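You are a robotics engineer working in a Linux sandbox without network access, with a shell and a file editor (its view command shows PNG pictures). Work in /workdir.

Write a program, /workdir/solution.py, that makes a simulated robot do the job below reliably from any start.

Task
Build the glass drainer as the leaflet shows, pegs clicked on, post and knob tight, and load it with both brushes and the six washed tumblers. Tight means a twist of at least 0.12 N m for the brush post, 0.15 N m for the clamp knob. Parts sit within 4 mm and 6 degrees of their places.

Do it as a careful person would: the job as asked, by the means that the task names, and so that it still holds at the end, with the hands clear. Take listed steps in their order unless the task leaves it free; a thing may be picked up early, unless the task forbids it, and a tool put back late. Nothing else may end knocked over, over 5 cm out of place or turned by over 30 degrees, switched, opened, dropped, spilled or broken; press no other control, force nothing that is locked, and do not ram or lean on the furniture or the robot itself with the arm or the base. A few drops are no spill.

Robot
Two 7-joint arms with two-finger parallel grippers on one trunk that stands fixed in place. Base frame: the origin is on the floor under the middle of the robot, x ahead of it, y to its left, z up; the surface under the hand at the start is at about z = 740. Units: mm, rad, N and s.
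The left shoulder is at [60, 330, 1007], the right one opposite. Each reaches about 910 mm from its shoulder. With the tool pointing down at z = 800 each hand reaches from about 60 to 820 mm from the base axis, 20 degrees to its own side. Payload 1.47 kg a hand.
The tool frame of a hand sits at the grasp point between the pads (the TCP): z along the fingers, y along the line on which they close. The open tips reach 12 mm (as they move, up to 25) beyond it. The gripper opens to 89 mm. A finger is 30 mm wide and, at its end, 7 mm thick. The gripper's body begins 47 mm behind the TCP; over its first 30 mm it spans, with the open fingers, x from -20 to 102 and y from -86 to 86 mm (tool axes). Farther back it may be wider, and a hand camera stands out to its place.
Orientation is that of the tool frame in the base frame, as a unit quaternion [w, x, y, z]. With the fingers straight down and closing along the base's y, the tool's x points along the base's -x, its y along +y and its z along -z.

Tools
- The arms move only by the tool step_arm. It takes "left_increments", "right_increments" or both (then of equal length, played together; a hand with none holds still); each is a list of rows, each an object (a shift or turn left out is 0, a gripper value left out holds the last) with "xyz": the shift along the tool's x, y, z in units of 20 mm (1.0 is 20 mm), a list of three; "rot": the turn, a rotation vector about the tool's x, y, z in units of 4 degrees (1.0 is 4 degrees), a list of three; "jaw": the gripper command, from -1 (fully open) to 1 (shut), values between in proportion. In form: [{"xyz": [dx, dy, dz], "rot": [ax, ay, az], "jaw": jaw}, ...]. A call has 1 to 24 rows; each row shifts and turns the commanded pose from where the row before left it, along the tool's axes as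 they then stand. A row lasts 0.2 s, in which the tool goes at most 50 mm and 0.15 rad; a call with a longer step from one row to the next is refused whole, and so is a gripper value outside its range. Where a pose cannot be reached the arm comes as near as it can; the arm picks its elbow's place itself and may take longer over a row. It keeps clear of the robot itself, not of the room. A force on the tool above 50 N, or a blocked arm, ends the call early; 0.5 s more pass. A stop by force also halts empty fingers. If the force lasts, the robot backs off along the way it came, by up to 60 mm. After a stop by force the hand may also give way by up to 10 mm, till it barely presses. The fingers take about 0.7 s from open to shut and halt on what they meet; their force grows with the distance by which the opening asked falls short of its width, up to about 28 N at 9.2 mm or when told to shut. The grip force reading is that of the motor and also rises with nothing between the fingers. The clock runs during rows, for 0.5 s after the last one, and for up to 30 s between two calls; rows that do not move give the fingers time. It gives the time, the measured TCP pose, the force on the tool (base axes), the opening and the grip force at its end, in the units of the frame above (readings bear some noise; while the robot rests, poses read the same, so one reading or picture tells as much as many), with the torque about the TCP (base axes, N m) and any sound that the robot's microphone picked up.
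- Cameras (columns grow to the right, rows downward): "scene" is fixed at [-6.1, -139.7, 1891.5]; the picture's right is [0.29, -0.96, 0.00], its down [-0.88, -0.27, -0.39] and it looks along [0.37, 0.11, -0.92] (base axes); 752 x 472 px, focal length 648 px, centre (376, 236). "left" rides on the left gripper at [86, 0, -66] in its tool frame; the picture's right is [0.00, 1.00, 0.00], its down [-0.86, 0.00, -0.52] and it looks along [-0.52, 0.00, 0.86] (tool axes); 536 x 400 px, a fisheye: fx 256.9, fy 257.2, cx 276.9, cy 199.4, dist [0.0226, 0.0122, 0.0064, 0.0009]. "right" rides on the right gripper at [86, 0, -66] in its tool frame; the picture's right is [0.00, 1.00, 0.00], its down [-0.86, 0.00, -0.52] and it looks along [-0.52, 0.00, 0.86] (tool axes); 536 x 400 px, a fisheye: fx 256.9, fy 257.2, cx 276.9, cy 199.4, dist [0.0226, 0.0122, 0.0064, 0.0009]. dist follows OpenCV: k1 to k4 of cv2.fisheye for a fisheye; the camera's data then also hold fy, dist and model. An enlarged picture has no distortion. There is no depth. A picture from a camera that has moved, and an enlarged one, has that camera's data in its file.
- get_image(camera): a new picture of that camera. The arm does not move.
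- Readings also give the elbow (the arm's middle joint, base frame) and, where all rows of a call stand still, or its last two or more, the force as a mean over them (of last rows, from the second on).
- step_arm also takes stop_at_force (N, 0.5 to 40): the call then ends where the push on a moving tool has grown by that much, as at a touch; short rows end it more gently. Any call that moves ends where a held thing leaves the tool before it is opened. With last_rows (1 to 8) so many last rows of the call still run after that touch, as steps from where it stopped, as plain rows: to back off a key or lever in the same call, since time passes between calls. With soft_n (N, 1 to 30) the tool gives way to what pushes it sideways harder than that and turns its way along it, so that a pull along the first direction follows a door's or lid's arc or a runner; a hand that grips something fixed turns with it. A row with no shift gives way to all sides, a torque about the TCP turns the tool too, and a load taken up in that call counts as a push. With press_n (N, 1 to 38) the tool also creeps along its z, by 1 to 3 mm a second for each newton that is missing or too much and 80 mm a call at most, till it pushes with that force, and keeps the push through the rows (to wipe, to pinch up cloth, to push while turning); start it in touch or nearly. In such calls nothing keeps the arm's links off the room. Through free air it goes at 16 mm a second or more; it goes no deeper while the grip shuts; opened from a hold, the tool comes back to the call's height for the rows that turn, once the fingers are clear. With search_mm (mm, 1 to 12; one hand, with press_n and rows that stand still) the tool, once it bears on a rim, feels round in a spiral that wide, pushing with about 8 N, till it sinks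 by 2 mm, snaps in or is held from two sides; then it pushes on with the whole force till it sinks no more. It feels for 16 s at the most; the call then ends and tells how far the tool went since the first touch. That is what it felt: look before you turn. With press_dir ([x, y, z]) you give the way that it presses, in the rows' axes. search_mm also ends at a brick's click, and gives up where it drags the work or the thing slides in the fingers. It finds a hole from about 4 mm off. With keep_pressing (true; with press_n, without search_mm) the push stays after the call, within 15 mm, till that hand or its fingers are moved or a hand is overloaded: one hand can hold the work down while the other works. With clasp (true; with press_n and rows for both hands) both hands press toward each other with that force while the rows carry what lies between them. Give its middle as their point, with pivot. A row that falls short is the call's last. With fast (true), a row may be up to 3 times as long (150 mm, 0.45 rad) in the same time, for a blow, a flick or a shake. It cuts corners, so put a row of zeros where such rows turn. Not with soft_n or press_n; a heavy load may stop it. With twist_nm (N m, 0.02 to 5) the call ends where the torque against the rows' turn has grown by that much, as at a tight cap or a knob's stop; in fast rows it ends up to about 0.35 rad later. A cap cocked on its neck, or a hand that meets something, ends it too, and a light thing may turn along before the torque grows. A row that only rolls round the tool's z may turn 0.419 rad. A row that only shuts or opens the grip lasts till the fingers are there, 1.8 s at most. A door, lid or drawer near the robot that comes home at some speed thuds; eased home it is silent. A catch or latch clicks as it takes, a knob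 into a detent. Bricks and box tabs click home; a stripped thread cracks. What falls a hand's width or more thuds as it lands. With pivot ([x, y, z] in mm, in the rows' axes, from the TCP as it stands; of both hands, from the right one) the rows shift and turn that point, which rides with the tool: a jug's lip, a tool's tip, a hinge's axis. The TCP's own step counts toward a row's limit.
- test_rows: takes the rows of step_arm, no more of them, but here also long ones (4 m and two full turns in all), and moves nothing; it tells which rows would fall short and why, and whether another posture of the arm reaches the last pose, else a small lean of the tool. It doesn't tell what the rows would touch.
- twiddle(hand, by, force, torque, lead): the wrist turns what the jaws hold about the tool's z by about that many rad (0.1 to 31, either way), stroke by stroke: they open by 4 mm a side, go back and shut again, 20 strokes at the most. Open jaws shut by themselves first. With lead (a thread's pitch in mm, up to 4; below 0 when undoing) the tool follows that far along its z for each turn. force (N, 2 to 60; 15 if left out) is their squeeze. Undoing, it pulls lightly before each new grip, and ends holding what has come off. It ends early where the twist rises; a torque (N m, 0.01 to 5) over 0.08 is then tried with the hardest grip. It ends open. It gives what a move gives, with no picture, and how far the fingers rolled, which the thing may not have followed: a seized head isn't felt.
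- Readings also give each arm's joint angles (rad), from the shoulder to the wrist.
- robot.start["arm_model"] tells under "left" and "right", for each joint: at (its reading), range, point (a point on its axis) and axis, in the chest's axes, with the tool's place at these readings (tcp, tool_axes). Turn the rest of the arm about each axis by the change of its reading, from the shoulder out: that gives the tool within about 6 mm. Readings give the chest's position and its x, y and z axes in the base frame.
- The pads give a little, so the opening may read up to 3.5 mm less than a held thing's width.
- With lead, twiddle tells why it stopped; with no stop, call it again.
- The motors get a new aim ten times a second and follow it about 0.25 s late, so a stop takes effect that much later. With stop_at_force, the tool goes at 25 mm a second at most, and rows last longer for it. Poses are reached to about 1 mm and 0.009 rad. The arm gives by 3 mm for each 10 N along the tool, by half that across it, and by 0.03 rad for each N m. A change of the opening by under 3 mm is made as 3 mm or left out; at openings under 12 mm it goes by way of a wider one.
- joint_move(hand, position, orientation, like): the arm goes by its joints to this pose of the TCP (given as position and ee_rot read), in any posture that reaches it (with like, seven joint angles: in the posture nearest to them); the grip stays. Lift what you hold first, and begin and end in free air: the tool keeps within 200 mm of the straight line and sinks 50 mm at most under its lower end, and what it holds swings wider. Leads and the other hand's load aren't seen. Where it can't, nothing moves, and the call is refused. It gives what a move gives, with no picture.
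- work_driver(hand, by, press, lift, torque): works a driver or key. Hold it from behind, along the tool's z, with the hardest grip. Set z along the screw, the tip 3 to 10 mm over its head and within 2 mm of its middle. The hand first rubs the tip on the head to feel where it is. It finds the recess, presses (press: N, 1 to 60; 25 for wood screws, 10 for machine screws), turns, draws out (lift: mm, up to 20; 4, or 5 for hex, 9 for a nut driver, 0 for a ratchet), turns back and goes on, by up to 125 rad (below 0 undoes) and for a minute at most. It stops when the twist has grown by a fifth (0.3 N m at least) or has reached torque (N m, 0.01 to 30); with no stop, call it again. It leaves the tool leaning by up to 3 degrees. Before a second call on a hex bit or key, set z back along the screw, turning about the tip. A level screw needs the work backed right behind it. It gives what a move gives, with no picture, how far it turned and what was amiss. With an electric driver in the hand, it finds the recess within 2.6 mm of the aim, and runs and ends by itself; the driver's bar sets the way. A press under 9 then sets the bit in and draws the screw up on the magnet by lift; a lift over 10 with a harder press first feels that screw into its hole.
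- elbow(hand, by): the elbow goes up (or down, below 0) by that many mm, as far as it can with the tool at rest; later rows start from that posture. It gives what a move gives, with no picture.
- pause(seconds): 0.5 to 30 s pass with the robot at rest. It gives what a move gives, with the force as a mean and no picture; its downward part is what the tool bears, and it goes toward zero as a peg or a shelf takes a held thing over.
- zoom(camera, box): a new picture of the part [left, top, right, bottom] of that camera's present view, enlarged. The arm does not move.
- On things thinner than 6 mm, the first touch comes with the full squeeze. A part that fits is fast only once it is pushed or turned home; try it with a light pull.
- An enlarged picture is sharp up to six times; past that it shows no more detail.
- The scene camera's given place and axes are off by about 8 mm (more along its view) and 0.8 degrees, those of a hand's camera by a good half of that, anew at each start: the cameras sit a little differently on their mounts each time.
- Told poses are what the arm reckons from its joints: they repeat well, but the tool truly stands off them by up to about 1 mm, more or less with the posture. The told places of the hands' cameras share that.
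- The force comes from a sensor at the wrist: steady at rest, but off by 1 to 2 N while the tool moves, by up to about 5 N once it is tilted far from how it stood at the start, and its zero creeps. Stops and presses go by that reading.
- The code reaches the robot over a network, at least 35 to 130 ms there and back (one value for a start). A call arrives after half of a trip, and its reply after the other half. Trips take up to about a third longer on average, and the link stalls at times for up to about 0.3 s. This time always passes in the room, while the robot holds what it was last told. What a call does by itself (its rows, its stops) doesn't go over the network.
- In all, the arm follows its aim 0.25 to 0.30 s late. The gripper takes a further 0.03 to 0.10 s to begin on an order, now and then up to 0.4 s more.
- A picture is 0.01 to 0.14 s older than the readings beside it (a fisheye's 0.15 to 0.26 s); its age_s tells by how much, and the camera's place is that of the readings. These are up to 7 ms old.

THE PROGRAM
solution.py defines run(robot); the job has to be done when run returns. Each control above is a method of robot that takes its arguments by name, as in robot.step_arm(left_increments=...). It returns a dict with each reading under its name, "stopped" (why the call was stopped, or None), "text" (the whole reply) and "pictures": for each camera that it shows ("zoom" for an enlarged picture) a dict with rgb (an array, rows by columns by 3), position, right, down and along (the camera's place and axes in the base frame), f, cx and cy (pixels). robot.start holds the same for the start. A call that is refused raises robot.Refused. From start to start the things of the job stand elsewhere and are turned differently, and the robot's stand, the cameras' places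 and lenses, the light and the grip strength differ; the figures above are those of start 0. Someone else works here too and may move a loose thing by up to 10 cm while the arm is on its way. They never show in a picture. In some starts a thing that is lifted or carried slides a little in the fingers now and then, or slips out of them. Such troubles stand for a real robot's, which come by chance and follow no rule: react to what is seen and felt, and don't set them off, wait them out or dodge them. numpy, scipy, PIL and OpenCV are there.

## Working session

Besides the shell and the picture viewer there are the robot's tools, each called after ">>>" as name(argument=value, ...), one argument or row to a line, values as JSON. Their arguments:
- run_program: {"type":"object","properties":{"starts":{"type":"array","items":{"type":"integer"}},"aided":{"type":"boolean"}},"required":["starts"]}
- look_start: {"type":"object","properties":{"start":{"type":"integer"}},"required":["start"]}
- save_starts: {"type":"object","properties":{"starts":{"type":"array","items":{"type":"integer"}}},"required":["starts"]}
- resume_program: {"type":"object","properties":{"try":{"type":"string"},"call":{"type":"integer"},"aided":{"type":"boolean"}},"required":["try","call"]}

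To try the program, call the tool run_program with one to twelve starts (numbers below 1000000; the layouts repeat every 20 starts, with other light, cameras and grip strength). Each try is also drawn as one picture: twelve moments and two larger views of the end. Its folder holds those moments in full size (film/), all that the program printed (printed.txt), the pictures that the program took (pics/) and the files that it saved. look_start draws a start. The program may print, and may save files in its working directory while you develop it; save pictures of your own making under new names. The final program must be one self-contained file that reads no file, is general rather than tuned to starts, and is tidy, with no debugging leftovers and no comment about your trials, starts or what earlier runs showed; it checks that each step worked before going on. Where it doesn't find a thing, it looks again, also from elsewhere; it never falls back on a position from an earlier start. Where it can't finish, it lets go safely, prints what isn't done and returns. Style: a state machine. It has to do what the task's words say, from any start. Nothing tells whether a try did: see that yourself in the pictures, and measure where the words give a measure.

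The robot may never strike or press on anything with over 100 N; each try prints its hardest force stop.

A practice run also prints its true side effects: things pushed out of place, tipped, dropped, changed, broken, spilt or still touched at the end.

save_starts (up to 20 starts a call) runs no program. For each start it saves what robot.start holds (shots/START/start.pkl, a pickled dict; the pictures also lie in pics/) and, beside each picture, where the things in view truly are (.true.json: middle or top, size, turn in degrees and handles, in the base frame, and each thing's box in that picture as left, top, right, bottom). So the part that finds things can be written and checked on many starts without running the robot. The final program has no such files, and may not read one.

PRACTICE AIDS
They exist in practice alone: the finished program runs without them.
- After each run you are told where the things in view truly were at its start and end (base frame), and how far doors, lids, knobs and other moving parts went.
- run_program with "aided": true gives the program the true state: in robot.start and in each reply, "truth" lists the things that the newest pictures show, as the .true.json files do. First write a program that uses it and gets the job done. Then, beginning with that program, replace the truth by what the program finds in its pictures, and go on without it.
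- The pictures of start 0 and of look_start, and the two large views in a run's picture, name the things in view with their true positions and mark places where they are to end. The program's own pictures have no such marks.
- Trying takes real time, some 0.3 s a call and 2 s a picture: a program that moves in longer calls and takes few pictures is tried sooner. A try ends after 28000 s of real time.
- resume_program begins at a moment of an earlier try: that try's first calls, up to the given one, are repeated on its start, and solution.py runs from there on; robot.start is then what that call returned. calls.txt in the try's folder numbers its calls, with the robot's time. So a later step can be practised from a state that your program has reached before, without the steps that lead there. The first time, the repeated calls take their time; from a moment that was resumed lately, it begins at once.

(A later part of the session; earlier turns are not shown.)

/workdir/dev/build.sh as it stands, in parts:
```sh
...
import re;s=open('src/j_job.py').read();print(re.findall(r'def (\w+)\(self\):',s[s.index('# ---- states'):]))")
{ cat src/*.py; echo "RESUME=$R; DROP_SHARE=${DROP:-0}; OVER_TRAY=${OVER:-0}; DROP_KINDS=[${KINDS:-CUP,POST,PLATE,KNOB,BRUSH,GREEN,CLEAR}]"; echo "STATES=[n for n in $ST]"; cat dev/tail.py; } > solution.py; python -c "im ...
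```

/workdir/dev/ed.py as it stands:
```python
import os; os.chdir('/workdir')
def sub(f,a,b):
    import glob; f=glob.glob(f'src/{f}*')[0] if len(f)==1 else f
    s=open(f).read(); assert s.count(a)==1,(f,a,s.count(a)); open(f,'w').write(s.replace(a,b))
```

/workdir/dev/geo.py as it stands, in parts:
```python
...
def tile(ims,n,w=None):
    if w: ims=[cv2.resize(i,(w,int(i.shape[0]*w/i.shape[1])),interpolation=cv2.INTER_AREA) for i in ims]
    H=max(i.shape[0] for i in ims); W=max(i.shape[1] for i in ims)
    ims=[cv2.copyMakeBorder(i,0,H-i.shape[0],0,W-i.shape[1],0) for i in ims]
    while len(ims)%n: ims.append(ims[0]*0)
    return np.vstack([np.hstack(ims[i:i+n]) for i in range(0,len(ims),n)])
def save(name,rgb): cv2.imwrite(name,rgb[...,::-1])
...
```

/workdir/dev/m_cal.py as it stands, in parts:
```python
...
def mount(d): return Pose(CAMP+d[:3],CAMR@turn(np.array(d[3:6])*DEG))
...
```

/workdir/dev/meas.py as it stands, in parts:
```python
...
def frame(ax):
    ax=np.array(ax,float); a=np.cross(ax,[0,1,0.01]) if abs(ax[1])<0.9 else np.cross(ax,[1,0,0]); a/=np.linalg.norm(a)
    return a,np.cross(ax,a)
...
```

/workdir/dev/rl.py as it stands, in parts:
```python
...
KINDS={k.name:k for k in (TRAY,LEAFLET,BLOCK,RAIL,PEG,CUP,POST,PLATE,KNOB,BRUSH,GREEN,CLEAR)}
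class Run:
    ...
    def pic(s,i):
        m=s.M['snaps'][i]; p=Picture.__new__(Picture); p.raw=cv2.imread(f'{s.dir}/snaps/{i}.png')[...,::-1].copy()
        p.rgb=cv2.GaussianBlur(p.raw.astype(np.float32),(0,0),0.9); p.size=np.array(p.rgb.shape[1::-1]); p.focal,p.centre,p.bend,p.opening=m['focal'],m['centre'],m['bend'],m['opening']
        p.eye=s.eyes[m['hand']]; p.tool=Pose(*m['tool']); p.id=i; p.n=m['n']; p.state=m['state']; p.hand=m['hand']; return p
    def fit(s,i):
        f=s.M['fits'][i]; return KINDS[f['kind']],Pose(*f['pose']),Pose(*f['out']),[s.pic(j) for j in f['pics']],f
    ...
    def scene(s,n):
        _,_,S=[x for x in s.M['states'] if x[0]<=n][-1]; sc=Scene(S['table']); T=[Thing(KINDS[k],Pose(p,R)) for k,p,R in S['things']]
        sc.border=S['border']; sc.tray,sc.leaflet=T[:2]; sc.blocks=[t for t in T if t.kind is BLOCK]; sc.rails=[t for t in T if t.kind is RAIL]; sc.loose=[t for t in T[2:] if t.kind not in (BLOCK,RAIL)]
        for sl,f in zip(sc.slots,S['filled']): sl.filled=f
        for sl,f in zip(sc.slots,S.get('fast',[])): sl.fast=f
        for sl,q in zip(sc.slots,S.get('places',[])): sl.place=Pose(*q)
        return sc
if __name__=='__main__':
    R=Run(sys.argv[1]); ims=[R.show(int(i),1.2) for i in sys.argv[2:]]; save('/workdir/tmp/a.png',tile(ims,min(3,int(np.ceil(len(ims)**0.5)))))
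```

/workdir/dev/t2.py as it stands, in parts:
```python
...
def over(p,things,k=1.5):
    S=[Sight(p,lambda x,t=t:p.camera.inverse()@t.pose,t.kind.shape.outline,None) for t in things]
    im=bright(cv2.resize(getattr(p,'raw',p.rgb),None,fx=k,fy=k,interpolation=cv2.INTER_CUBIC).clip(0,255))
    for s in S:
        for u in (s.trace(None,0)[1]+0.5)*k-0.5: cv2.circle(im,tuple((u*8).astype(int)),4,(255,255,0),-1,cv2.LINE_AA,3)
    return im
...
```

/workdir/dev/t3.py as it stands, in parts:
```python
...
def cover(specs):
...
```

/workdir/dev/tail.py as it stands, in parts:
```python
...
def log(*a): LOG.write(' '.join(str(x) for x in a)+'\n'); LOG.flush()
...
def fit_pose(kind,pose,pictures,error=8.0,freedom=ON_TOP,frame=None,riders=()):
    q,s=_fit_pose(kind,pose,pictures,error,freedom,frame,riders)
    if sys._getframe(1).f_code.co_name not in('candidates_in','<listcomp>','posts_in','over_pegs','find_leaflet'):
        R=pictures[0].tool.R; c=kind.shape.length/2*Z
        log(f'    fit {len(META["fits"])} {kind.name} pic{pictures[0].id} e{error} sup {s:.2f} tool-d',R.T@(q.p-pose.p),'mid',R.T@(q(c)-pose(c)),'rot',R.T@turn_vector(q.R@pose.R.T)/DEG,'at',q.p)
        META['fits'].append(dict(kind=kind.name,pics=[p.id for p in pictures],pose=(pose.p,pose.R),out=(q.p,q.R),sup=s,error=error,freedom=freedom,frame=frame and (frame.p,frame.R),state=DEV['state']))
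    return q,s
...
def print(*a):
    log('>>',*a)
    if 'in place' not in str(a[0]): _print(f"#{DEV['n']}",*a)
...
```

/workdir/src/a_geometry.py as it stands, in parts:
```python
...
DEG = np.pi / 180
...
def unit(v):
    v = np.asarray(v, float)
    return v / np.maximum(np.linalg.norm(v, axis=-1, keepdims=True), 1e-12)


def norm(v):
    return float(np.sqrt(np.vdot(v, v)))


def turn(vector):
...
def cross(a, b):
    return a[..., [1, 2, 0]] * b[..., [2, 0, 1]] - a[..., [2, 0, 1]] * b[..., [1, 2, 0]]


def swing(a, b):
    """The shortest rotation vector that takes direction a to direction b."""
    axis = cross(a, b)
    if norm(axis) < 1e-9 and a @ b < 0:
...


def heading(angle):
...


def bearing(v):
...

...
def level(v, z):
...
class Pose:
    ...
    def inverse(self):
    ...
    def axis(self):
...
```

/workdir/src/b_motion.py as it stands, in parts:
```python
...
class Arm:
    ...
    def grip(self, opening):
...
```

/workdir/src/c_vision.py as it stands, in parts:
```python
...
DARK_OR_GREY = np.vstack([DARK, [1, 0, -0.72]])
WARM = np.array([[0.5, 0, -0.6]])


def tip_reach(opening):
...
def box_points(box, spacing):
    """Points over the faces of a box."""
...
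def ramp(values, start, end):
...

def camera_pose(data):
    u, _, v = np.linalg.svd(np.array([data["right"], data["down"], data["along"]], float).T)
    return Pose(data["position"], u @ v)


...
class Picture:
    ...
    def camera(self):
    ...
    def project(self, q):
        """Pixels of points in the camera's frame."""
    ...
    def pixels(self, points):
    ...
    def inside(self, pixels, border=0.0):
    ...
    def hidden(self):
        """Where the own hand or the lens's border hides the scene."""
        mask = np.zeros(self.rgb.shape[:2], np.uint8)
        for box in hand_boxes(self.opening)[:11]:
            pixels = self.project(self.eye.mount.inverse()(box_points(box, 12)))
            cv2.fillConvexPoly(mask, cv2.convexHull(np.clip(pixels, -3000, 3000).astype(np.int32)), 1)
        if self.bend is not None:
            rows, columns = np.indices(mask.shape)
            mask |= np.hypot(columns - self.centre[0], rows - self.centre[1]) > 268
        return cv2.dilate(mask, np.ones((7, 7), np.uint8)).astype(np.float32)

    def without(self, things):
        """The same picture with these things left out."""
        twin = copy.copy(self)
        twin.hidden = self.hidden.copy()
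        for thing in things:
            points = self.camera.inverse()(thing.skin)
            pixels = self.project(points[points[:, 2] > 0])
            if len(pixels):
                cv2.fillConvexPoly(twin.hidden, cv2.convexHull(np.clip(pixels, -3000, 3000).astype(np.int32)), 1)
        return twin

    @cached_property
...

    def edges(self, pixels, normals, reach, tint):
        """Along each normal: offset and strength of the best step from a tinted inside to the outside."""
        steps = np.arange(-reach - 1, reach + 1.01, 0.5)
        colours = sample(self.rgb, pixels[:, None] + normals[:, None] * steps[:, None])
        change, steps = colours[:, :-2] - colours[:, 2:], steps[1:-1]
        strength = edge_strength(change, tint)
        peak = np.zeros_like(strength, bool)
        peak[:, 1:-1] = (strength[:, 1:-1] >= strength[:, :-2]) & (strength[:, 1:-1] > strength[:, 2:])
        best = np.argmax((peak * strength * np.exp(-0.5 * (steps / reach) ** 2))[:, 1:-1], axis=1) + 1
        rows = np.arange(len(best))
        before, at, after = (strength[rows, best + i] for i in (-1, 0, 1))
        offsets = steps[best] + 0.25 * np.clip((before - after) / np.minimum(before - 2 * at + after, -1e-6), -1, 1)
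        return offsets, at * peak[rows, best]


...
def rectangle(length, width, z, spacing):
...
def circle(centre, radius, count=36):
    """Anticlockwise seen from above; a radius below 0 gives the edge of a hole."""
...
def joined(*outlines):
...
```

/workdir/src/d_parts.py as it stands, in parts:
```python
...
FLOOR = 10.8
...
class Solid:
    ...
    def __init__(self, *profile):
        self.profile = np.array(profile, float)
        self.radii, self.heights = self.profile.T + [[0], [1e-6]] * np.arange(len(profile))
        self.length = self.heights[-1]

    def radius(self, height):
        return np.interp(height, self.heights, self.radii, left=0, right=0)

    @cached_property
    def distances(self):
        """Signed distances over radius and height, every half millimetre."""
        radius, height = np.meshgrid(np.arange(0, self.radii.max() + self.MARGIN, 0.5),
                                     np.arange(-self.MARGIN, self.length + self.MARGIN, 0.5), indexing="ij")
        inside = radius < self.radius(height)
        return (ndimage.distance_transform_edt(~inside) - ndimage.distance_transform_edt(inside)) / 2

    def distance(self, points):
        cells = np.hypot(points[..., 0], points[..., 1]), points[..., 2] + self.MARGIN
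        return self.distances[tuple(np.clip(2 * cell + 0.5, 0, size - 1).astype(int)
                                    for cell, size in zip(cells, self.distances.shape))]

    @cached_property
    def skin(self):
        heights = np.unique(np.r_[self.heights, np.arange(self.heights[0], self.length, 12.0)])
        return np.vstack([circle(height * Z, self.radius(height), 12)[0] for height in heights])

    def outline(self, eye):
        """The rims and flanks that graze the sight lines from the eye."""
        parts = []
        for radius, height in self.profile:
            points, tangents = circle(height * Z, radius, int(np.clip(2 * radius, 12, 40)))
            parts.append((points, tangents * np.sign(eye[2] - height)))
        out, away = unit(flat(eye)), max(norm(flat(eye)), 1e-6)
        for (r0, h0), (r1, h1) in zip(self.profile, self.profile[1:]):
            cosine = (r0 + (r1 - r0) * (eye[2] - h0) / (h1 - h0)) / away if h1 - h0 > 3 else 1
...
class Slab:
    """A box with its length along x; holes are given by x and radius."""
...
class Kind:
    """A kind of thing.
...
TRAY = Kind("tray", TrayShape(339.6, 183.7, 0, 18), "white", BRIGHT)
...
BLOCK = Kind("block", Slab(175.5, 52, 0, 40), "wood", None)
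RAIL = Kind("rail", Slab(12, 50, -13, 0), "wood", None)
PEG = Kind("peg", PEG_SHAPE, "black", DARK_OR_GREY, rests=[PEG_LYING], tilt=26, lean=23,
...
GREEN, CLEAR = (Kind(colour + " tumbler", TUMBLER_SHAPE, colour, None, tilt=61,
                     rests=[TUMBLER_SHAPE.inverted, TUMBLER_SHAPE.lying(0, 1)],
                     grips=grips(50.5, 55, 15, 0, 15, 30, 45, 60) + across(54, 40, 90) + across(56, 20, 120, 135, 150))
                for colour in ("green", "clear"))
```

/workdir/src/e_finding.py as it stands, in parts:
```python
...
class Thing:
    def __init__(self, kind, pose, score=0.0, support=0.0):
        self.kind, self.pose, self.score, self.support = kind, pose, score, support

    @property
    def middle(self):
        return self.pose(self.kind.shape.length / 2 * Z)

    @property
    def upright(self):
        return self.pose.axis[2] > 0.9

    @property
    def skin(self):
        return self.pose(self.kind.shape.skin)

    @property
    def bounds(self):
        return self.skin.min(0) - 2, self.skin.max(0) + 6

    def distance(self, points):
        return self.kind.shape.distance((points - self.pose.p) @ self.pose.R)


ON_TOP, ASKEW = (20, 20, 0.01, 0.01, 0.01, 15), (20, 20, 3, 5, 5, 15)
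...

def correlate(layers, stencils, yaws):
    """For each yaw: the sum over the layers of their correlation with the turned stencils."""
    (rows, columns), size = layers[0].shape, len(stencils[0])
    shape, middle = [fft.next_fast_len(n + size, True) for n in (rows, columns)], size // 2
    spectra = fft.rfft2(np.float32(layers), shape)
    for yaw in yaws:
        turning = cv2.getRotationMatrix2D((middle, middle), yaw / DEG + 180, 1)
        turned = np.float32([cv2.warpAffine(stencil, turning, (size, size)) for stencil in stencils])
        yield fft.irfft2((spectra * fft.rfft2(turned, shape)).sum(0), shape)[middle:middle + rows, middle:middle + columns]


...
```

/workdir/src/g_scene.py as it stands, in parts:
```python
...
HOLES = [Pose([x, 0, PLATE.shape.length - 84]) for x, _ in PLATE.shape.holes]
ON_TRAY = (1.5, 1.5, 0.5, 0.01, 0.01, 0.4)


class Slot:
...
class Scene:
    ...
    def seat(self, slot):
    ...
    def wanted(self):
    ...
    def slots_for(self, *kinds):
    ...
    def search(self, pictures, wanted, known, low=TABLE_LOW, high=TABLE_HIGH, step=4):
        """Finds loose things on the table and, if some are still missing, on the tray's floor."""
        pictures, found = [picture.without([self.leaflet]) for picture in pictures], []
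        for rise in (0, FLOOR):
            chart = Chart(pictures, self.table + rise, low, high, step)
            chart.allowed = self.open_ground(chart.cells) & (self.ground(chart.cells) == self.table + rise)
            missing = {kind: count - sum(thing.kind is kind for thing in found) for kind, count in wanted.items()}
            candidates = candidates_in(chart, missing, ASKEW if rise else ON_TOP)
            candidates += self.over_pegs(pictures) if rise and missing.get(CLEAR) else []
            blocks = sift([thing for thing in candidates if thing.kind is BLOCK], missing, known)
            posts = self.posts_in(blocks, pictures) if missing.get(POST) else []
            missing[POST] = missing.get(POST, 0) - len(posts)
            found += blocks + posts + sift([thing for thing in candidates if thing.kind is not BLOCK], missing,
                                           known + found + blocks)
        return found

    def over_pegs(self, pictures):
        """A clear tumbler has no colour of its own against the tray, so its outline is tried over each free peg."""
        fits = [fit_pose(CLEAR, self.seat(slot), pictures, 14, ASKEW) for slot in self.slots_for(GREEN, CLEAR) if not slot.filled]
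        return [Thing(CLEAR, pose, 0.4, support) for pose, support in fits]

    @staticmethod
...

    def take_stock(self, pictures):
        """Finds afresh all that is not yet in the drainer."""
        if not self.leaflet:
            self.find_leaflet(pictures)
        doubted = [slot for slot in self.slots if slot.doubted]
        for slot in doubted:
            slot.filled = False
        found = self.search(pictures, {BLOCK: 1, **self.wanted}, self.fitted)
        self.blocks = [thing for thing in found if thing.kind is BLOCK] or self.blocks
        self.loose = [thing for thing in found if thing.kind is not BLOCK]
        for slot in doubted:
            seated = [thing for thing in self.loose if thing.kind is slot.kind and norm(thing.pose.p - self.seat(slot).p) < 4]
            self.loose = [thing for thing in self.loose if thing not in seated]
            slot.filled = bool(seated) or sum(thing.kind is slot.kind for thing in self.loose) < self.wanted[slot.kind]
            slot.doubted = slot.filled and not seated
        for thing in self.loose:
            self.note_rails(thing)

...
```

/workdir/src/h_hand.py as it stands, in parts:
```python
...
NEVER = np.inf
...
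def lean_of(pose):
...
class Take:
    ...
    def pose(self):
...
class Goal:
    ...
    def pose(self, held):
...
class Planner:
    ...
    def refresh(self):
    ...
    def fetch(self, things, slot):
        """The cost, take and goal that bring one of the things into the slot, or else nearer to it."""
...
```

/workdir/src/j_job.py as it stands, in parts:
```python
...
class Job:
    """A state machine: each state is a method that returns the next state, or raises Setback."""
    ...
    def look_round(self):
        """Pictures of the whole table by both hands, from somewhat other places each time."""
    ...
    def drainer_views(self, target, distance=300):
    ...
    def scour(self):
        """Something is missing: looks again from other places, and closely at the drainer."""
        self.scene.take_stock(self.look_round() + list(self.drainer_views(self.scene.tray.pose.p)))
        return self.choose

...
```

View /workdir/tmp/a.png

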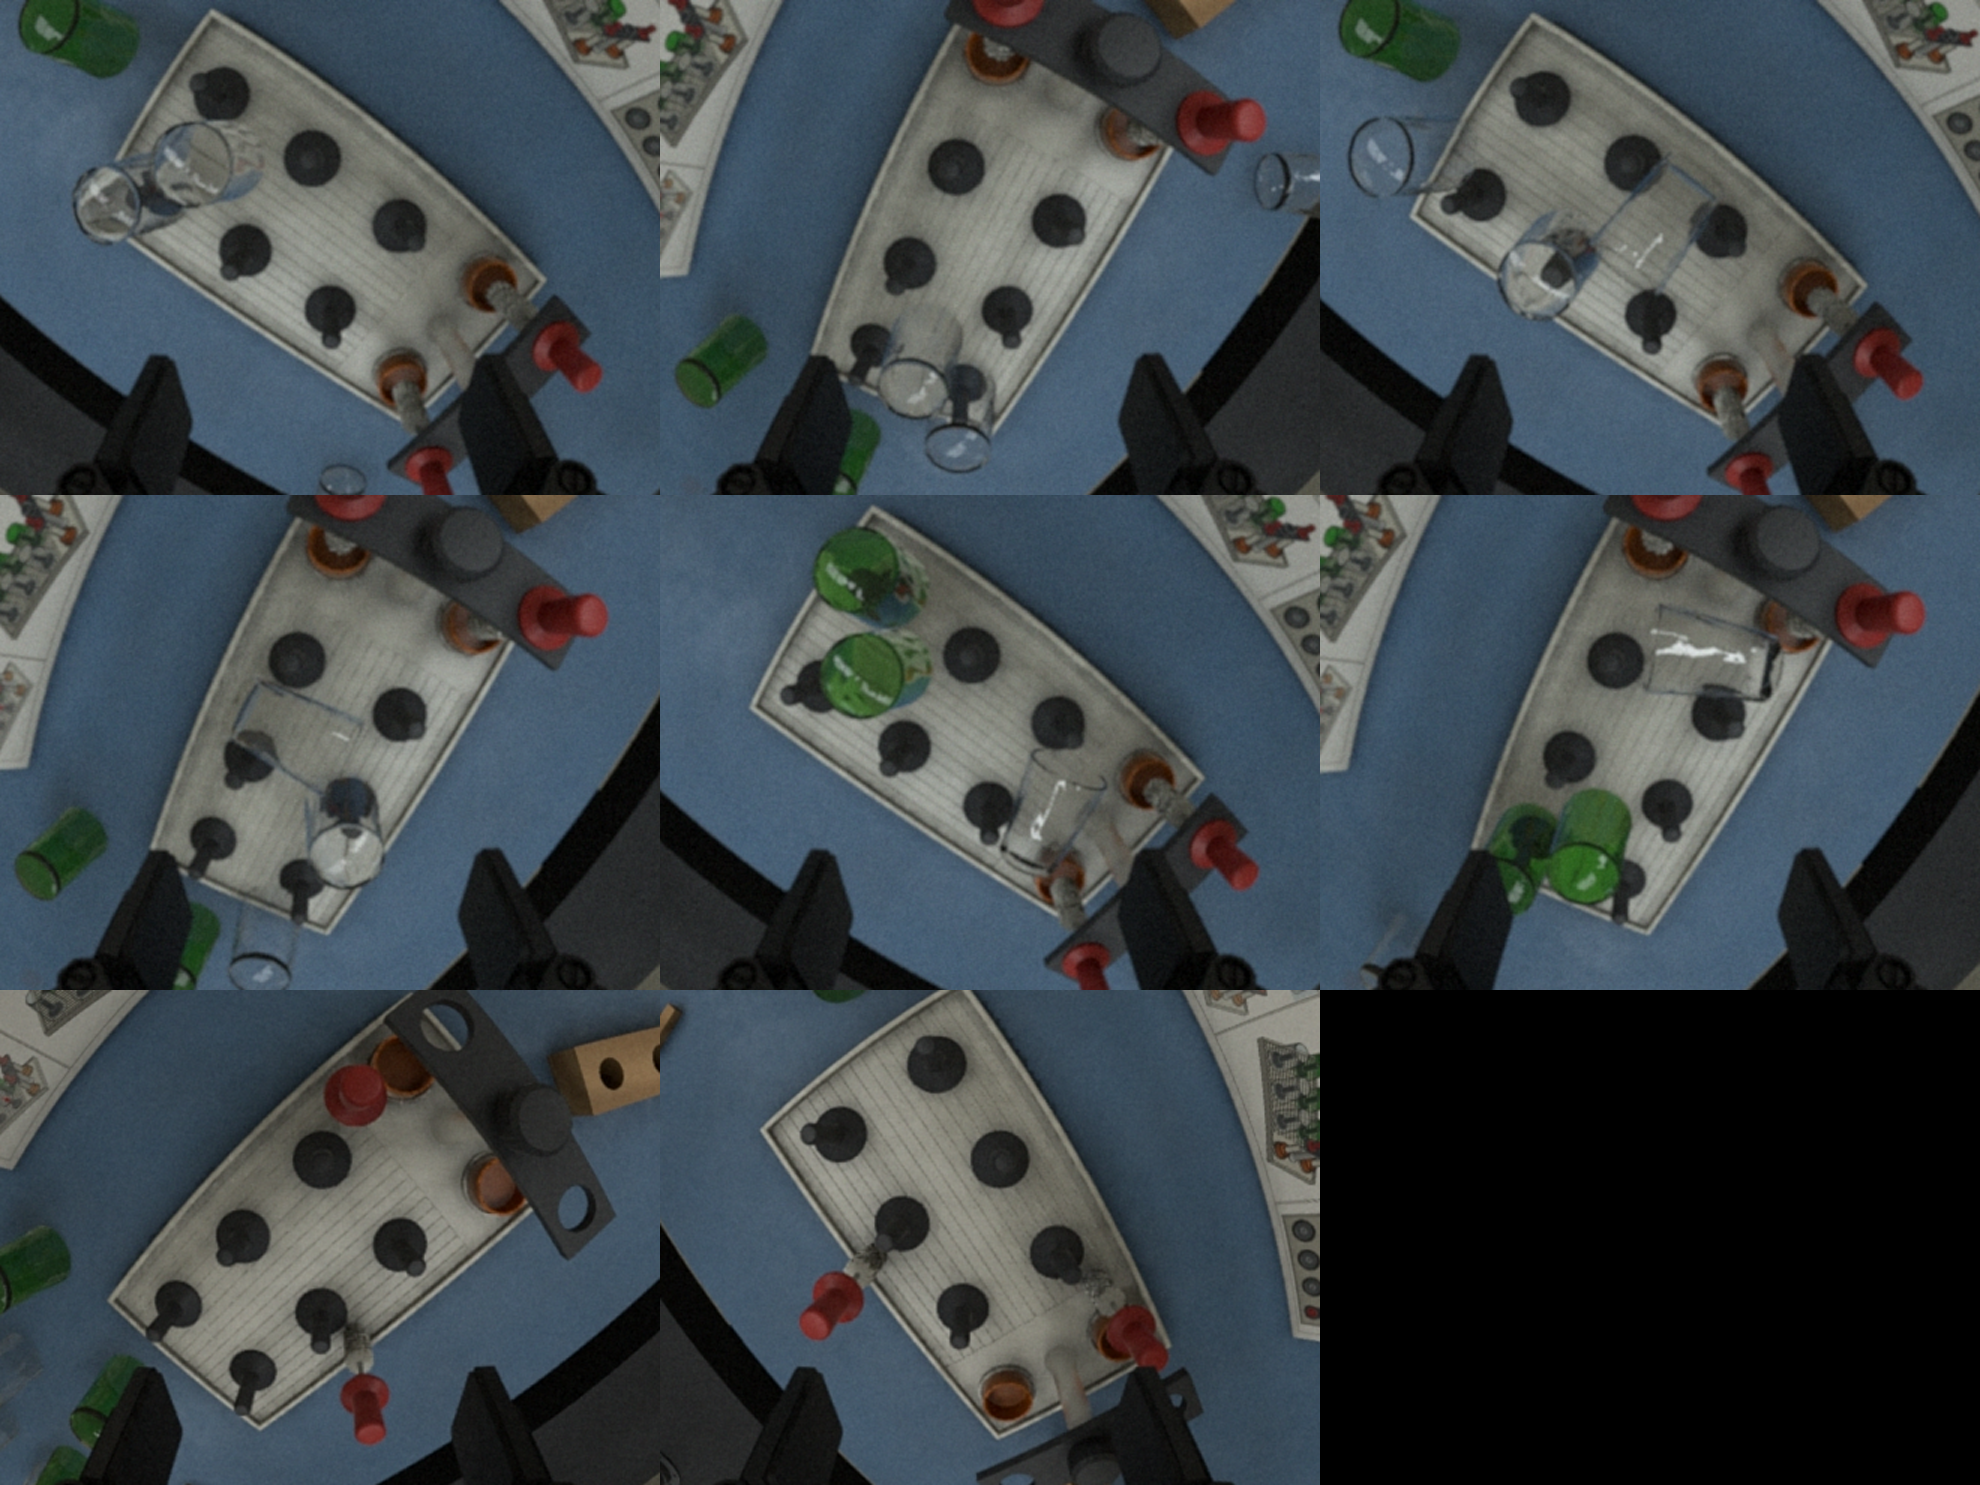

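```bash
cd /workdir/dev && cat > s1.py <<'E'
from rl import *
import time
class Trawl:
    """Tries the outline of a round part in all poses over a region, for parts that have no colour or no rest to go by."""
    BINS = 8

    def __init__(self, pictures):
        self.pictures, self.rng = pictures, np.random.default_rng(0)
        self.maps = [self.edge_maps(picture) for picture in pictures]

    def edge_maps(self, picture):
        rows, columns = np.gradient(np.log(picture.rgb + 20), axis=(0, 1))
        maps = []
        for normal in np.arange(self.BINS) * np.pi / self.BINS:
            c, s = np.cos(normal), np.sin(normal)
            maps.append(ramp((np.abs(c * columns + s * rows) - np.abs(c * rows - s * columns)).max(-1), T0, T1) * (1 - picture.hidden))
        return maps

    def score(self, shape, middles, axes, slack):
        total = 0
        h = (np.arange(5) + 0.5) / 5 * shape.length
        angles = np.arange(8) * np.pi / 4 + np.pi / 8
        f = np.float32
        middles, axes = f(middles), f(axes)
        for picture, maps in zip(self.pictures, self.maps):
            size = 2 * int(slack * picture.focal[0] / norm(middles.mean(0) - picture.camera.p) + 0.5) + 1
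            wide = np.array([cv2.dilate(m, np.ones((size, size))) for m in maps])
            wide = np.array([m - CS * cv2.blur(m, (31, 31)) for m in wide]) * (1 - picture.hidden)
            m, a = f(picture.camera.inverse()(middles))[:, None], f(axes @ picture.camera.R)[:, None]
            n = f(unit(cross(a, m))); b = cross(a, n)
            pts, tan = [], []
            for sign in (1, -1):
                pts.append(m + a * f(h - shape.length / 2)[:, None] + n * f(sign * shape.radius(h))[:, None]); tan.append(np.broadcast_to(a, pts[-1].shape))
            for end, r in ((-0.5, shape.radii[0]), (0.5, shape.radii[-2])):
                c, s = f(np.cos(angles))[:, None], f(np.sin(angles))[:, None]
                pts.append(m + a * f(end * shape.length) + f(r) * (c * n + s * b)); tan.append(c * b - s * n)
            pts, tan = np.concatenate(pts, 1), np.concatenate(tan, 1)
            px = picture.project(pts); d = picture.project(pts + tan) - px
            k = np.round(np.arctan2(d[..., 0], -d[..., 1]) * self.BINS / np.pi).astype(int) % self.BINS
            x, y = np.moveaxis(np.clip(px + 0.5, 0, picture.size - 1).astype(int), -1, 0)
            total = total + (wide[k, y, x] * picture.inside(px)).mean(1)
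        return total / len(self.pictures)

    def candidates(self, kind, cells, count):
        shape = kind.shape
        i = np.arange(120); z = 1 - 2 * i / 119
        axes = np.c_[np.sqrt(1 - z * z) * np.cos(2.39996 * i), np.sqrt(1 - z * z) * np.sin(2.39996 * i), z]
        def rise(axes):
            return (shape.radii * np.hypot(*axes.T[:2])[:, None] - (shape.heights - shape.length / 2) * axes[:, 2:]).max(1)
        base = np.repeat(cells, len(axes), 0) + 3 * Z; axes = np.tile(axes, (len(cells), 1))
        for slack, keep in ((5, 2500), (3, 1000), (2, 500), (1, 500)):
            middles = base + np.outer(rise(axes), Z)
            s = np.concatenate([self.score(shape, middles[j:j + 40000], axes[j:j + 40000], slack) for j in range(0, len(axes), 40000)])
            order = np.argsort(-s)
            cell = np.round(middles[order, :2] / 12) @ [1, 1000]
            rank = np.zeros(len(order), int); o = np.argsort(cell, kind='stable'); first = np.searchsorted(cell[o], cell[o]); rank[o] = np.arange(len(o)) - first
            best = order[rank < keep // 25][:keep]
            if slack == 1: break
            base = np.repeat(base[best], 12, 0) + self.rng.normal(size=(12 * len(best), 3)) * 0.6 * slack
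            base[:, 2] = np.maximum(base[:, 2], cells[0, 2] - 1)
            axes = unit(np.repeat(axes[best], 12, 0) + self.rng.normal(size=(12 * len(best), 3)) * 1.2 * slack / shape.length)
        out = []
        for j in best:
            if all(norm(middles[j] - t.middle) > 25 for t in out):
                out.append(Thing(kind, Pose(middles[j] - axes[j] * shape.length / 2, turn(swing(Z, axes[j]))), s[j]))
                if len(out) == count: break
        return out
T0,T1,CS=0.012,0.035,0.7
def masked(sc,P):
    out=[]
    for p in P:
        q=p.without(sc.fitted+[t for t in sc.loose if sc.tray.distance(t.middle)>45 and 0]); 
        for z in (0,18):
          for ins in (0,7):
            pts=rectangle(339.6-2*ins,183.7-2*ins,z if not ins else max(z,FLOOR),5)[0]; cv2.polylines(q.hidden,[p.pixels(sc.tray.pose(pts)).round().astype(np.int32)],True,1,4)
        q.hidden=cv2.dilate(q.hidden,np.ones((4,4))); out.append(q)
    return out
if __name__=='__main__':
  ims=[]
  for r in sys.argv[1:]:
    R=Run(r)
    if r=='030': sc=R.scene(709); ids=[44,45,50,51,42,43]; kinds=[CLEAR]
    else: sc=R.scene(9999); ids=R.M['data'][8:]+R.M['data'][2:4]; kinds={KINDS[k] for k in R.M['dropped']}
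    P=[R.pic(i) for i in ids]; Q=masked(sc,P); t0=time.time(); W=Trawl(Q); F=[]
    cells=sc.tray.pose(np.stack(np.meshgrid(np.arange(-180,181,8),np.arange(-100,101,8),[FLOOR]),-1).reshape(-1,3))
    for kind in kinds:
        for t in W.candidates(kind,cells,5):
            a=t.pose; t.pose,t.support=fit_pose(kind,t.pose,[p.without(sc.fitted) for p in P],3,ASKEW); F.append(t)
            print(r,kind.name,sc.tray.pose.inverse()(t.middle).round(),'tilt',round(np.arccos(t.pose.axis[2])/DEG),f'{t.score:.2f} {t.support:.2f}','moved',round(norm(a.p-t.pose.p)),f'{time.time()-t0:.0f}s')
    for p in (P[:2] if r!='030' else P[2:4]): ims.append(over(p,[t for t in F if t.support>0.45],1.5)[:495,90:750])
  save('/workdir/tmp/a.png',tile(ims,2 if len(ims)<5 else 3))
E
rm -f ../tmp/*.png; OMP_NUM_THREADS=1 python s1.py 030 031 032 033
```

```text
030 clear tumbler [-146.  -47.   66.] tilt 37 0.38 0.79 moved 3 13s
030 clear tumbler [-128.  -42.   57.] tilt 7 0.31 0.45 moved 5 13s
030 clear tumbler [-155.  -58.   55.] tilt 17 0.24 0.57 moved 13 13s
030 clear tumbler [-148.  -33.   41.] tilt 98 0.21 0.37 moved 1 13s
030 clear tumbler [-102.  -16.   61.] tilt 49 0.21 0.44 moved 4 13s
031 clear tumbler [-126.  -42.   54.] tilt 5 0.50 0.68 moved 2 9s
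031 clear tumbler [-94.   5.  50.] tilt 1 0.38 0.78 moved 5 9s
031 clear tumbler [-109.  -16.   64.] tilt 40 0.32 0.45 moved 6 9s
031 clear tumbler [-87. -35.  63.] tilt 49 0.30 0.55 moved 3 9s
031 clear tumbler [-154.  -45.   57.] tilt 126 0.29 0.39 moved 3 9s
032 clear tumbler [-171.  -34.   59.] tilt 3 0.42 0.72 moved 3 8s
032 clear tumbler [-48. -40.  53.] tilt 1 0.42 0.82 moved 2 8s
032 clear tumbler [-5. 25. 39.] tilt 94 0.38 0.62 moved 3 8s
032 clear tumbler [-143.  -36.   64.] tilt 26 0.28 0.45 moved 4 8s
032 clear tumbler [-32. -35.  69.] tilt 27 0.27 0.38 moved 3 8s
033 clear tumbler [-85.   1.  52.] tilt 0 0.51 0.86 moved 3 8s
033 clear tumbler [-123.   47.   52.] tilt 1 0.44 0.73 moved 6 8s
033 clear tumbler [-58.   9.  55.] tilt 40 0.35 0.48 moved 7 8s
033 clear tumbler [-102.   22.   60.] tilt 39 0.35 0.45 moved 3 8s
033 clear tumbler [ 72. -14.  39.] tilt 96 0.34 0.81 moved 4 8s
033 green tumbler [-85.   1.  52.] tilt 0 0.49 0.88 moved 2 15s
033 green tumbler [-123.   47.   52.] tilt 0 0.46 0.76 moved 2 15s
033 green tumbler [-101.   25.   60.] tilt 39 0.37 0.49 moved 2 15s
033 green tumbler [-60.  11.  55.] tilt 40 0.34 0.47 moved 6 15s
033 green tumbler [-116.   25.   38.] tilt 97 0.32 0.47 moved 4 15s
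```

View /workdir/tmp/a.png

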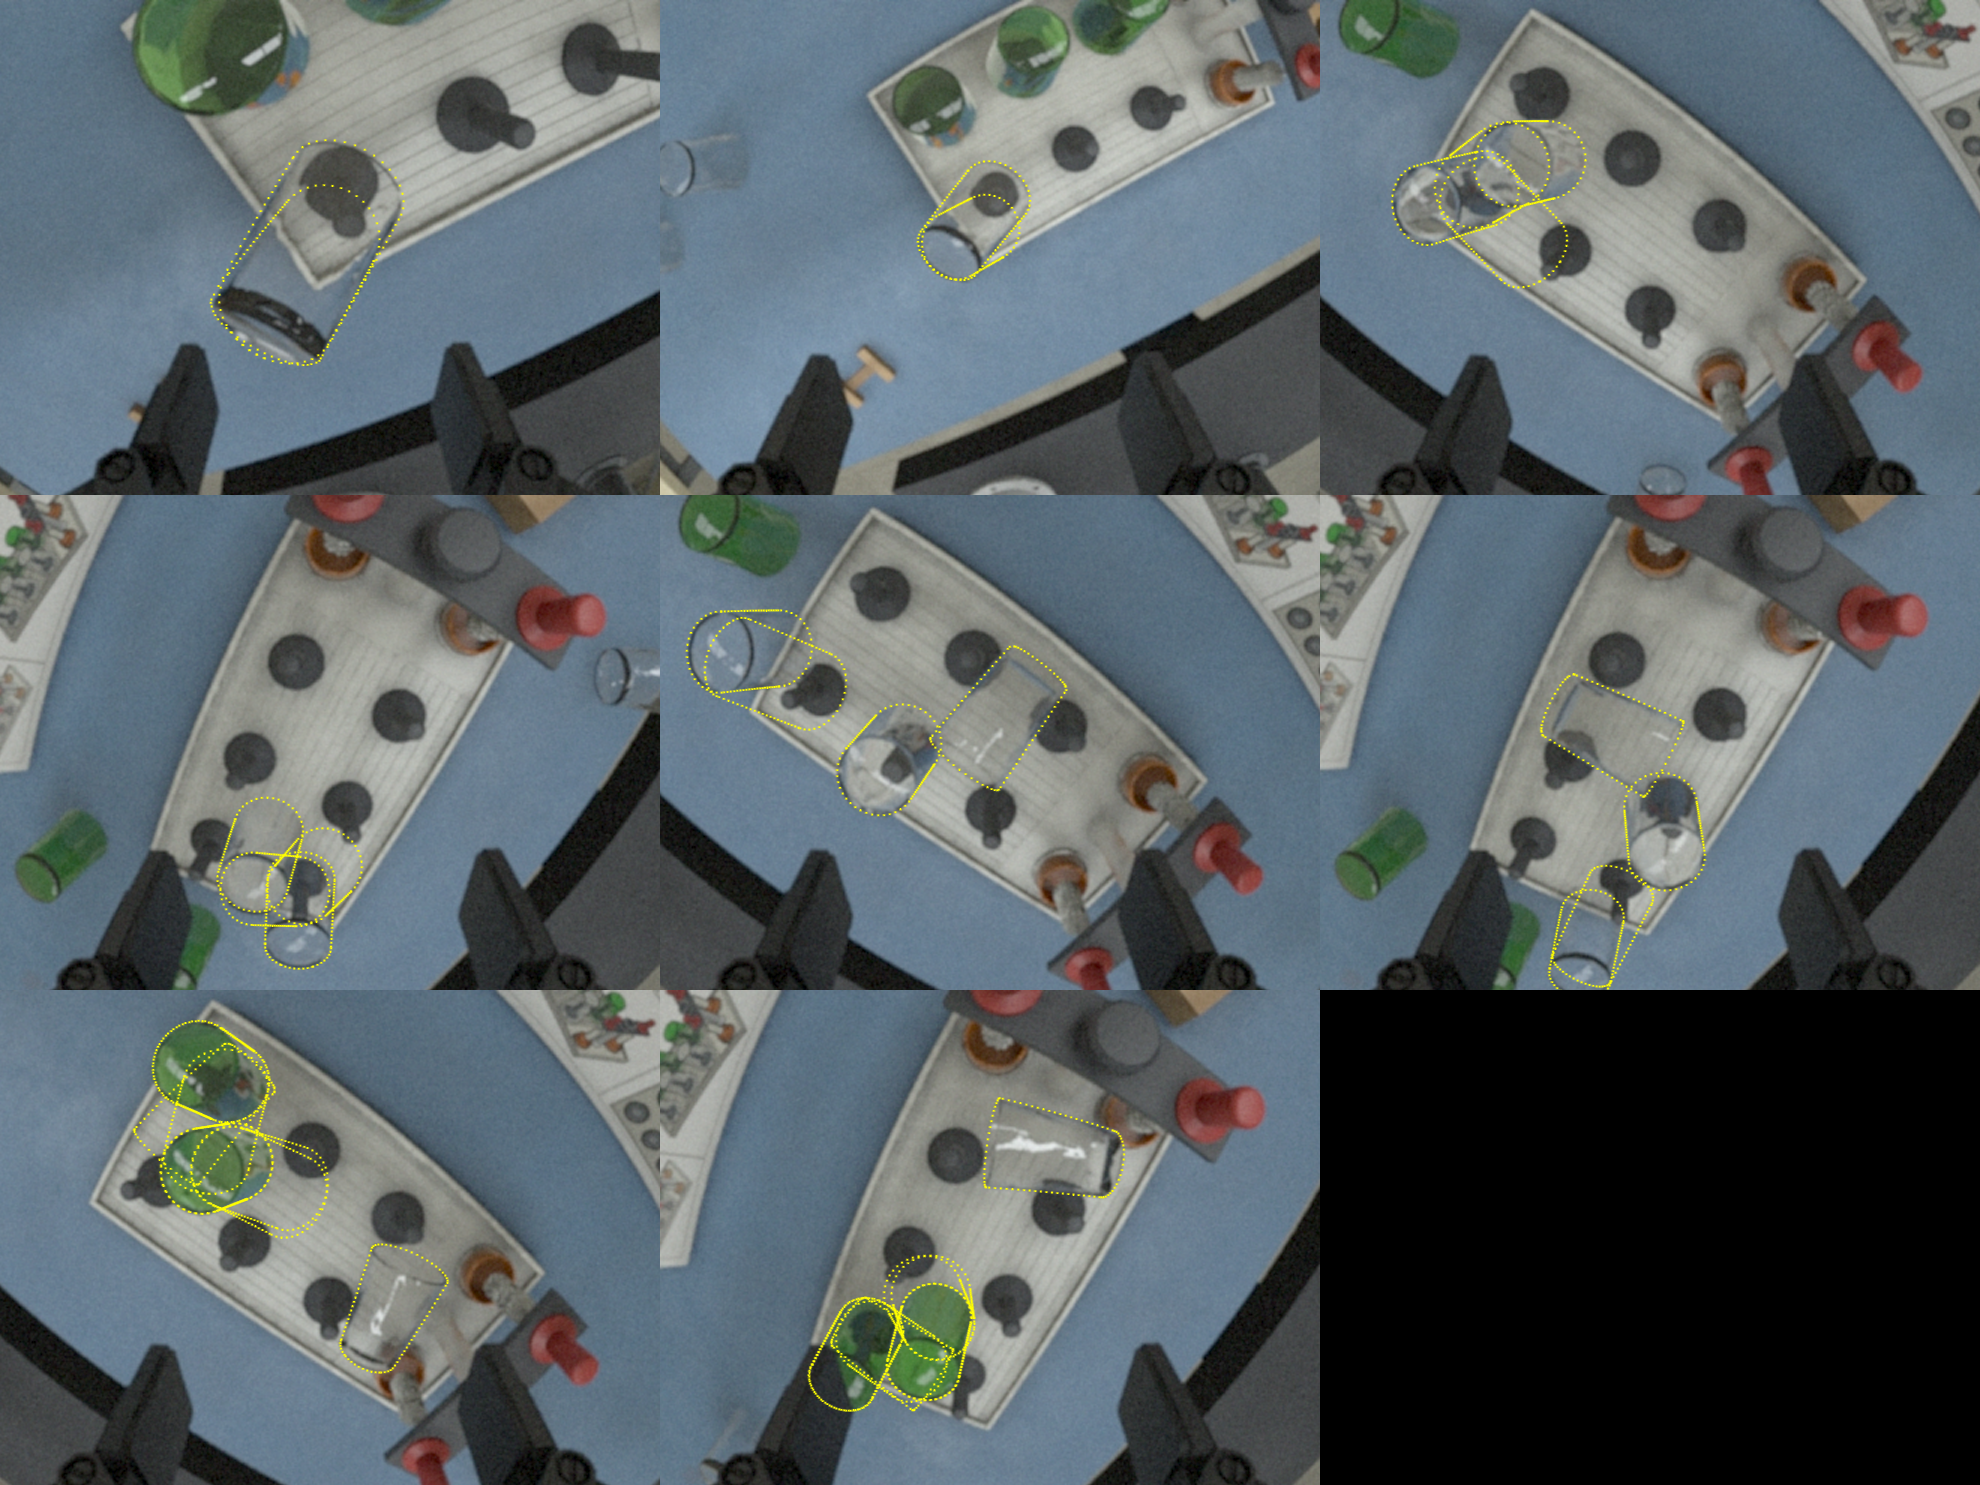

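```bash
cd /workdir/dev && python - <<'E'
from ed import sub
sub('c','''    def edges(self, pixels, normals, reach, tint):''','''    @cached_property
    def edge_maps(self):
        """For each of some directions, how clearly an edge runs that way through each pixel."""
        down, right = np.gradient(np.log(self.rgb + 20), axis=(0, 1))
        return [ramp((np.abs(c * down - s * right) - np.abs(c * right + s * down)).max(-1), 0.012, 0.035) * (1 - self.hidden)
                for c, s, _ in map(heading, np.arange(EDGE_DIRECTIONS) * np.pi / EDGE_DIRECTIONS)]

    def edge_evidence(self, points, tangents, slack):
        """How much more than elsewhere an edge runs along each tangent within slack (mm); all in the camera's frame."""
        width = 2 * round(slack * self.focal[0] / norm(points[:, 0].mean(0))) + 1
        maps = [cv2.dilate(edges, np.ones((width, width))) for edges in self.edge_maps]
        maps = np.array([edges - 0.7 * cv2.blur(edges, (31, 31)) for edges in maps]) * (1 - self.hidden)
        pixels = self.project(points)
        right, down = np.moveaxis(self.project(points + tangents) - pixels, -1, 0)
        direction = np.round(np.arctan2(down, right) * EDGE_DIRECTIONS / np.pi).astype(int) % EDGE_DIRECTIONS
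        columns, rows = np.moveaxis(np.clip(pixels + 0.5, 0, self.size - 1).astype(int), -1, 0)
        return maps[direction, rows, columns] * self.inside(pixels)

    def edges(self, pixels, normals, reach, tint):''')
sub('c','''WARM = np.array([[0.5, 0, -0.6]])
''','''WARM = np.array([[0.5, 0, -0.6]])
EDGE_DIRECTIONS = 8
''')
sub('c','''            pixels = self.project(points[points[:, 2] > 0])
            if len(pixels):
                cv2.fillConvexPoly(twin.hidden, cv2.convexHull(np.clip(pixels, -3000, 3000).astype(np.int32)), 1)
        return twin
''','''            if np.any(points[:, 2] > 0):
                cover(twin.hidden, self.project(points[points[:, 2] > 0]))
        return twin
''')
sub('c','''            pixels = self.project(self.eye.mount.inverse()(box_points(box, 12)))
            cv2.fillConvexPoly(mask, cv2.convexHull(np.clip(pixels, -3000, 3000).astype(np.int32)), 1)
''','''            cover(mask, self.project(self.eye.mount.inverse()(box_points(box, 12))))
''')
sub('c','''def camera_pose(data):''','''def cover(mask, pixels):
    cv2.fillConvexPoly(mask, cv2.convexHull(np.clip(pixels, -3000, 3000).astype(np.int32)), 1)


def camera_pose(data):''')
sub('c','''    def without(self, things):
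        """The same picture with these things left out."""
        twin = copy.copy(self)
        twin.hidden = self.hidden.copy()
        for thing in things:
            points = self.camera.inverse()(thing.skin)
            if np.any(points[:, 2] > 0):
                cover(twin.hidden, self.project(points[points[:, 2] > 0]))
        return twin
''','''    def without(self, things, border=0):
        """The same picture with these things, and so many pixels round them, left out."""
        twin, mask = copy.copy(self), np.zeros_like(self.hidden)
        for thing in things:
            points = self.camera.inverse()(thing.skin)
            if np.any(points[:, 2] > 0):
                cover(mask, self.project(points[points[:, 2] > 0]))
        twin.hidden = np.maximum(self.hidden, cv2.dilate(mask, np.ones((2 * border + 1,) * 2)))
        return twin
''')
sub('d','''    @property
    def inverted(self):''','''    def sketch(self, middles, axes):
        """For many poses in a camera's frame: a few points and tangents on the flanks and the end rims."""
        middles, axes = np.float32(middles)[:, None], np.float32(axes)[:, None]
        side = np.float32(unit(cross(axes, middles)))
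        frames = np.concatenate([side, cross(axes, side), axes], axis=1)
        heights = np.tile(np.linspace(0.1, 0.9, 5) * self.length, 2)
        flanks = np.outer(self.radius(heights) * np.repeat([1, -1], 5), X) + np.outer(heights, Z), np.tile(Z, (10, 1))
        points, tangents = joined(flanks, circle(0 * Z, self.radii[0], 8), circle(self.length * Z, self.radii[-2], 8))
        return middles + np.float32(points - self.length / 2 * Z) @ frames, np.float32(tangents) @ frames

    def depth(self, axes):
        """How far its lowest point is under its middle."""
        return (self.radii * np.hypot(*axes.T[:2])[:, None] - (self.heights - self.length / 2) * axes[:, 2:]).max(1)

    @property
    def inverted(self):''')
sub('e','''def correlate(layers, stencils, yaws):''','''def trawl(kind, pictures, spots):
    """Tries the outline of a round part in every attitude over the spots, ever more finely; returns the best fit."""
    shape, chance = kind.shape, np.random.default_rng(0)
    heights = np.linspace(1, -1, 120)
    axes = np.array([np.sqrt(1 - z * z) * heading(2.4 * i) + z * Z for i, z in enumerate(heights)])
    feet, axes = np.repeat(spots + 3 * Z, len(axes), 0), np.tile(axes, (len(spots), 1))
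    for slack, keep in ((5, 2500), (3, 1000), (2, 500), (1, 1)):
        middles = feet + np.outer(shape.depth(axes), Z)
        scores = sum(np.concatenate([
            picture.edge_evidence(*shape.sketch(picture.camera.inverse()(middles[part]), axes[part] @ picture.camera.R), slack).mean(1)
            for part in np.array_split(np.arange(len(axes)), len(axes) // 30000 + 1)]) for picture in pictures)
        best = np.repeat(np.argsort(-scores)[:keep], 12)
        pose = Pose(middles[best[0]] - axes[best[0]] * shape.length / 2, turn(swing(Z, axes[best[0]])))
        feet = feet[best] + 0.6 * slack * chance.normal(size=(len(best), 3))
        axes = unit(axes[best] + 1.2 * slack / max(shape.length, 50) * chance.normal(size=(len(best), 3)))
    pose, support = fit_pose(kind, pose, pictures, 3, ASKEW)
    return Thing(kind, pose, 1.0, support)


def correlate(layers, stencils, yaws):''')
sub('g','''            candidates += self.over_pegs(pictures) if rise and missing.get(CLEAR) else []
''','''            candidates = [thing for thing in candidates if thing.support > SURE or not self.by_tray(thing)]
''')
sub('g','''    def over_pegs(self, pictures):
        """A clear tumbler has no colour of its own against the tray, so its outline is tried over each free peg."""
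        fits = [fit_pose(CLEAR, self.seat(slot), pictures, 14, ASKEW) for slot in self.slots_for(GREEN, CLEAR) if not slot.filled]
        return [Thing(CLEAR, pose, 0.4, support) for pose, support in fits]
''','''    def by_tray(self, thing):
        return self.tray.distance(level(thing.middle, self.table)) < 30

    def strays(self, pictures, found):
        """What is still missing may have fallen on the drainer, and may hang or lean there in any way."""
        spots = self.tray.pose(np.mgrid[-184:185:8, -104:105:8, FLOOR:FLOOR + 1].reshape(3, -1).T)
        rims = [Thing(RIM, self.tray.pose @ place) for place in RIMS]
        strays = []
        for kind in (self.wanted - Counter(thing.kind for thing in found)).elements():
            if isinstance(kind.shape, Solid):
                known = self.fitted + found + strays
                stray = trawl(kind, [picture.without(known + rims, 2) for picture in pictures], spots)
                strays += [stray] if stray.support > SURE else []
        return strays
''')
sub('g','''    def take_stock(self, pictures):
        """Finds afresh all that is not yet in the drainer."""''','''    def take_stock(self, pictures, close=()):
        """Finds afresh all that is not yet in the drainer; close are pictures of the drainer from nearby."""''')
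sub('g','''        found = self.search(pictures, {BLOCK: 1, **self.wanted}, self.fitted)
''','''        found = self.search([*pictures, *close], {BLOCK: 1, **self.wanted}, self.fitted)
        found += self.strays([*close, *pictures[2:4]], found) if close else []
''')
sub('g','''ON_TRAY = (1.5, 1.5, 0.5, 0.01, 0.01, 0.4)
''','''ON_TRAY = (1.5, 1.5, 0.5, 0.01, 0.01, 0.4)
SURE = 0.55
''')
sub('j','''        self.scene.take_stock(self.look_round() + list(self.drainer_views(self.scene.tray.pose.p)))
''','''        self.scene.take_stock(self.look_round(), list(self.drainer_views(self.scene.tray.pose.p)))
''')
sub('g','''        rims = [Thing(RIM, self.tray.pose @ place) for place in RIMS]
''','''        rims = [Thing(RIM, self.tray.pose @ Pose(point, turn(bearing(tangent) * Z)))
                for point, tangent in zip(*rectangle(*2 * TRAY.shape.half[:2] - 7, 0, 30))]
''')
sub('d','''RAIL = Kind(''','''RIM = Kind("piece of the tray's rim", Slab(36, 7, 0, 18), "white", None)
RAIL = Kind(''')
sub('dev/tail.py',"'over_pegs'","'trawl'")
E
cat > s2.py <<'E'
from rl import *
import time,fake
ims=[]
for r in sys.argv[1:]:
    R=Run(r)
    if r=='030': sc=R.scene(709); P=[R.pic(i) for i in range(42,50)]; C=[R.pic(i) for i in (50,51)]
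    else: sc=R.scene(9999); P=[R.pic(i) for i in R.M['data']]; P,C=P[:8],P[8:]
    t0=time.time(); sc.take_stock(P); print(r,'survey finds',len(sc.loose),'of',sc.wanted.total(),end='; ')
    sc.take_stock(P,C); print('scour',len(sc.loose),f'{time.time()-t0:.0f}s')
    rb=fake.Kin(2); J=Job(rb); J.scene=J.planner.scene=sc; J.planner.refresh()
    for t in sc.loose:
        if sc.by_tray(t) or not t.upright:
            slot=[s for s in sc.slots_for(t.kind) if not s.filled][0]; c,*o=J.planner.fetch([t],slot)
            print('   ',t.kind.name,sc.tray.pose.inverse()(t.middle).round(),'tilt',round(np.arccos(t.pose.axis[2])/DEG),f'{t.score:.2f} {t.support:.2f}','cost',round(min(c,9999)),c<NEVER and (o[0].hand.name,round(o[0].grip.pitch/DEG),round(lean_of(o[0].pose)/DEG),bool(o[1].slot)),flush=True)
    ims.append(over(C[0],sc.loose,1.5)[:495,90:750])
save('/workdir/tmp/a.png',tile(ims,2 if len(ims)<5 else 3))
E
rm -f ../tmp/*.png; export OMP_NUM_THREADS=1; (python s2.py 033 034 > ../tmp/o1.txt 2>&1 & python s2.py 030 031 032 > ../tmp/o2.txt 2>&1; wait); cat ../tmp/o2.txt ../tmp/o1.txt
```

```text
030 survey finds 2 of 3; scour 3 18s
    clear tumbler [-147.  -48.   65.] tilt 40 1.00 0.85 cost 62 ('left', -30, 12, True)
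031 survey finds 6 of 6; scour 6 27s
    clear tumbler [ 181. -213.   27.] tilt 94 0.54 0.77 cost 194 ('left', -60, 37, True)
    clear tumbler [-128.  -44.   53.] tilt 0 1.00 0.81 cost 34 ('left', 0, 0, True)
    clear tumbler [-95.   4.  52.] tilt 2 1.00 0.86 cost 49 ('left', 0, 2, True)
032 survey finds 6 of 6; scour 6 36s
    clear tumbler [-170.  -33.   55.] tilt 5 1.00 0.75 cost 19 ('left', 0, 5, True)
    clear tumbler [-48. -40.  52.] tilt 1 1.00 0.83 cost 15 ('left', 0, 1, True)
    clear tumbler [-5. 24. 39.] tilt 93 1.00 0.72 cost 9999 False
033 survey finds 5 of 6; scour 6 23s
    green tumbler [-85.   1.  52.] tilt 0 0.63 0.85 cost 64 ('left', 0, 0, True)
    green tumbler [-123.   47.   52.] tilt 0 0.53 0.74 cost 45 ('left', 0, 0, True)
    clear tumbler [ 72. -14.  40.] tilt 93 1.00 0.81 cost 9999 False
034 survey finds 8 of 8; scour 8 14s
    brush [-35. -75.  73.] tilt 0 0.77 0.79 cost 38 ('right', 0, 0, True)
    brush [76. 58. 72.] tilt 0 0.77 0.71 cost 41 ('right', 0, 0, True)
```

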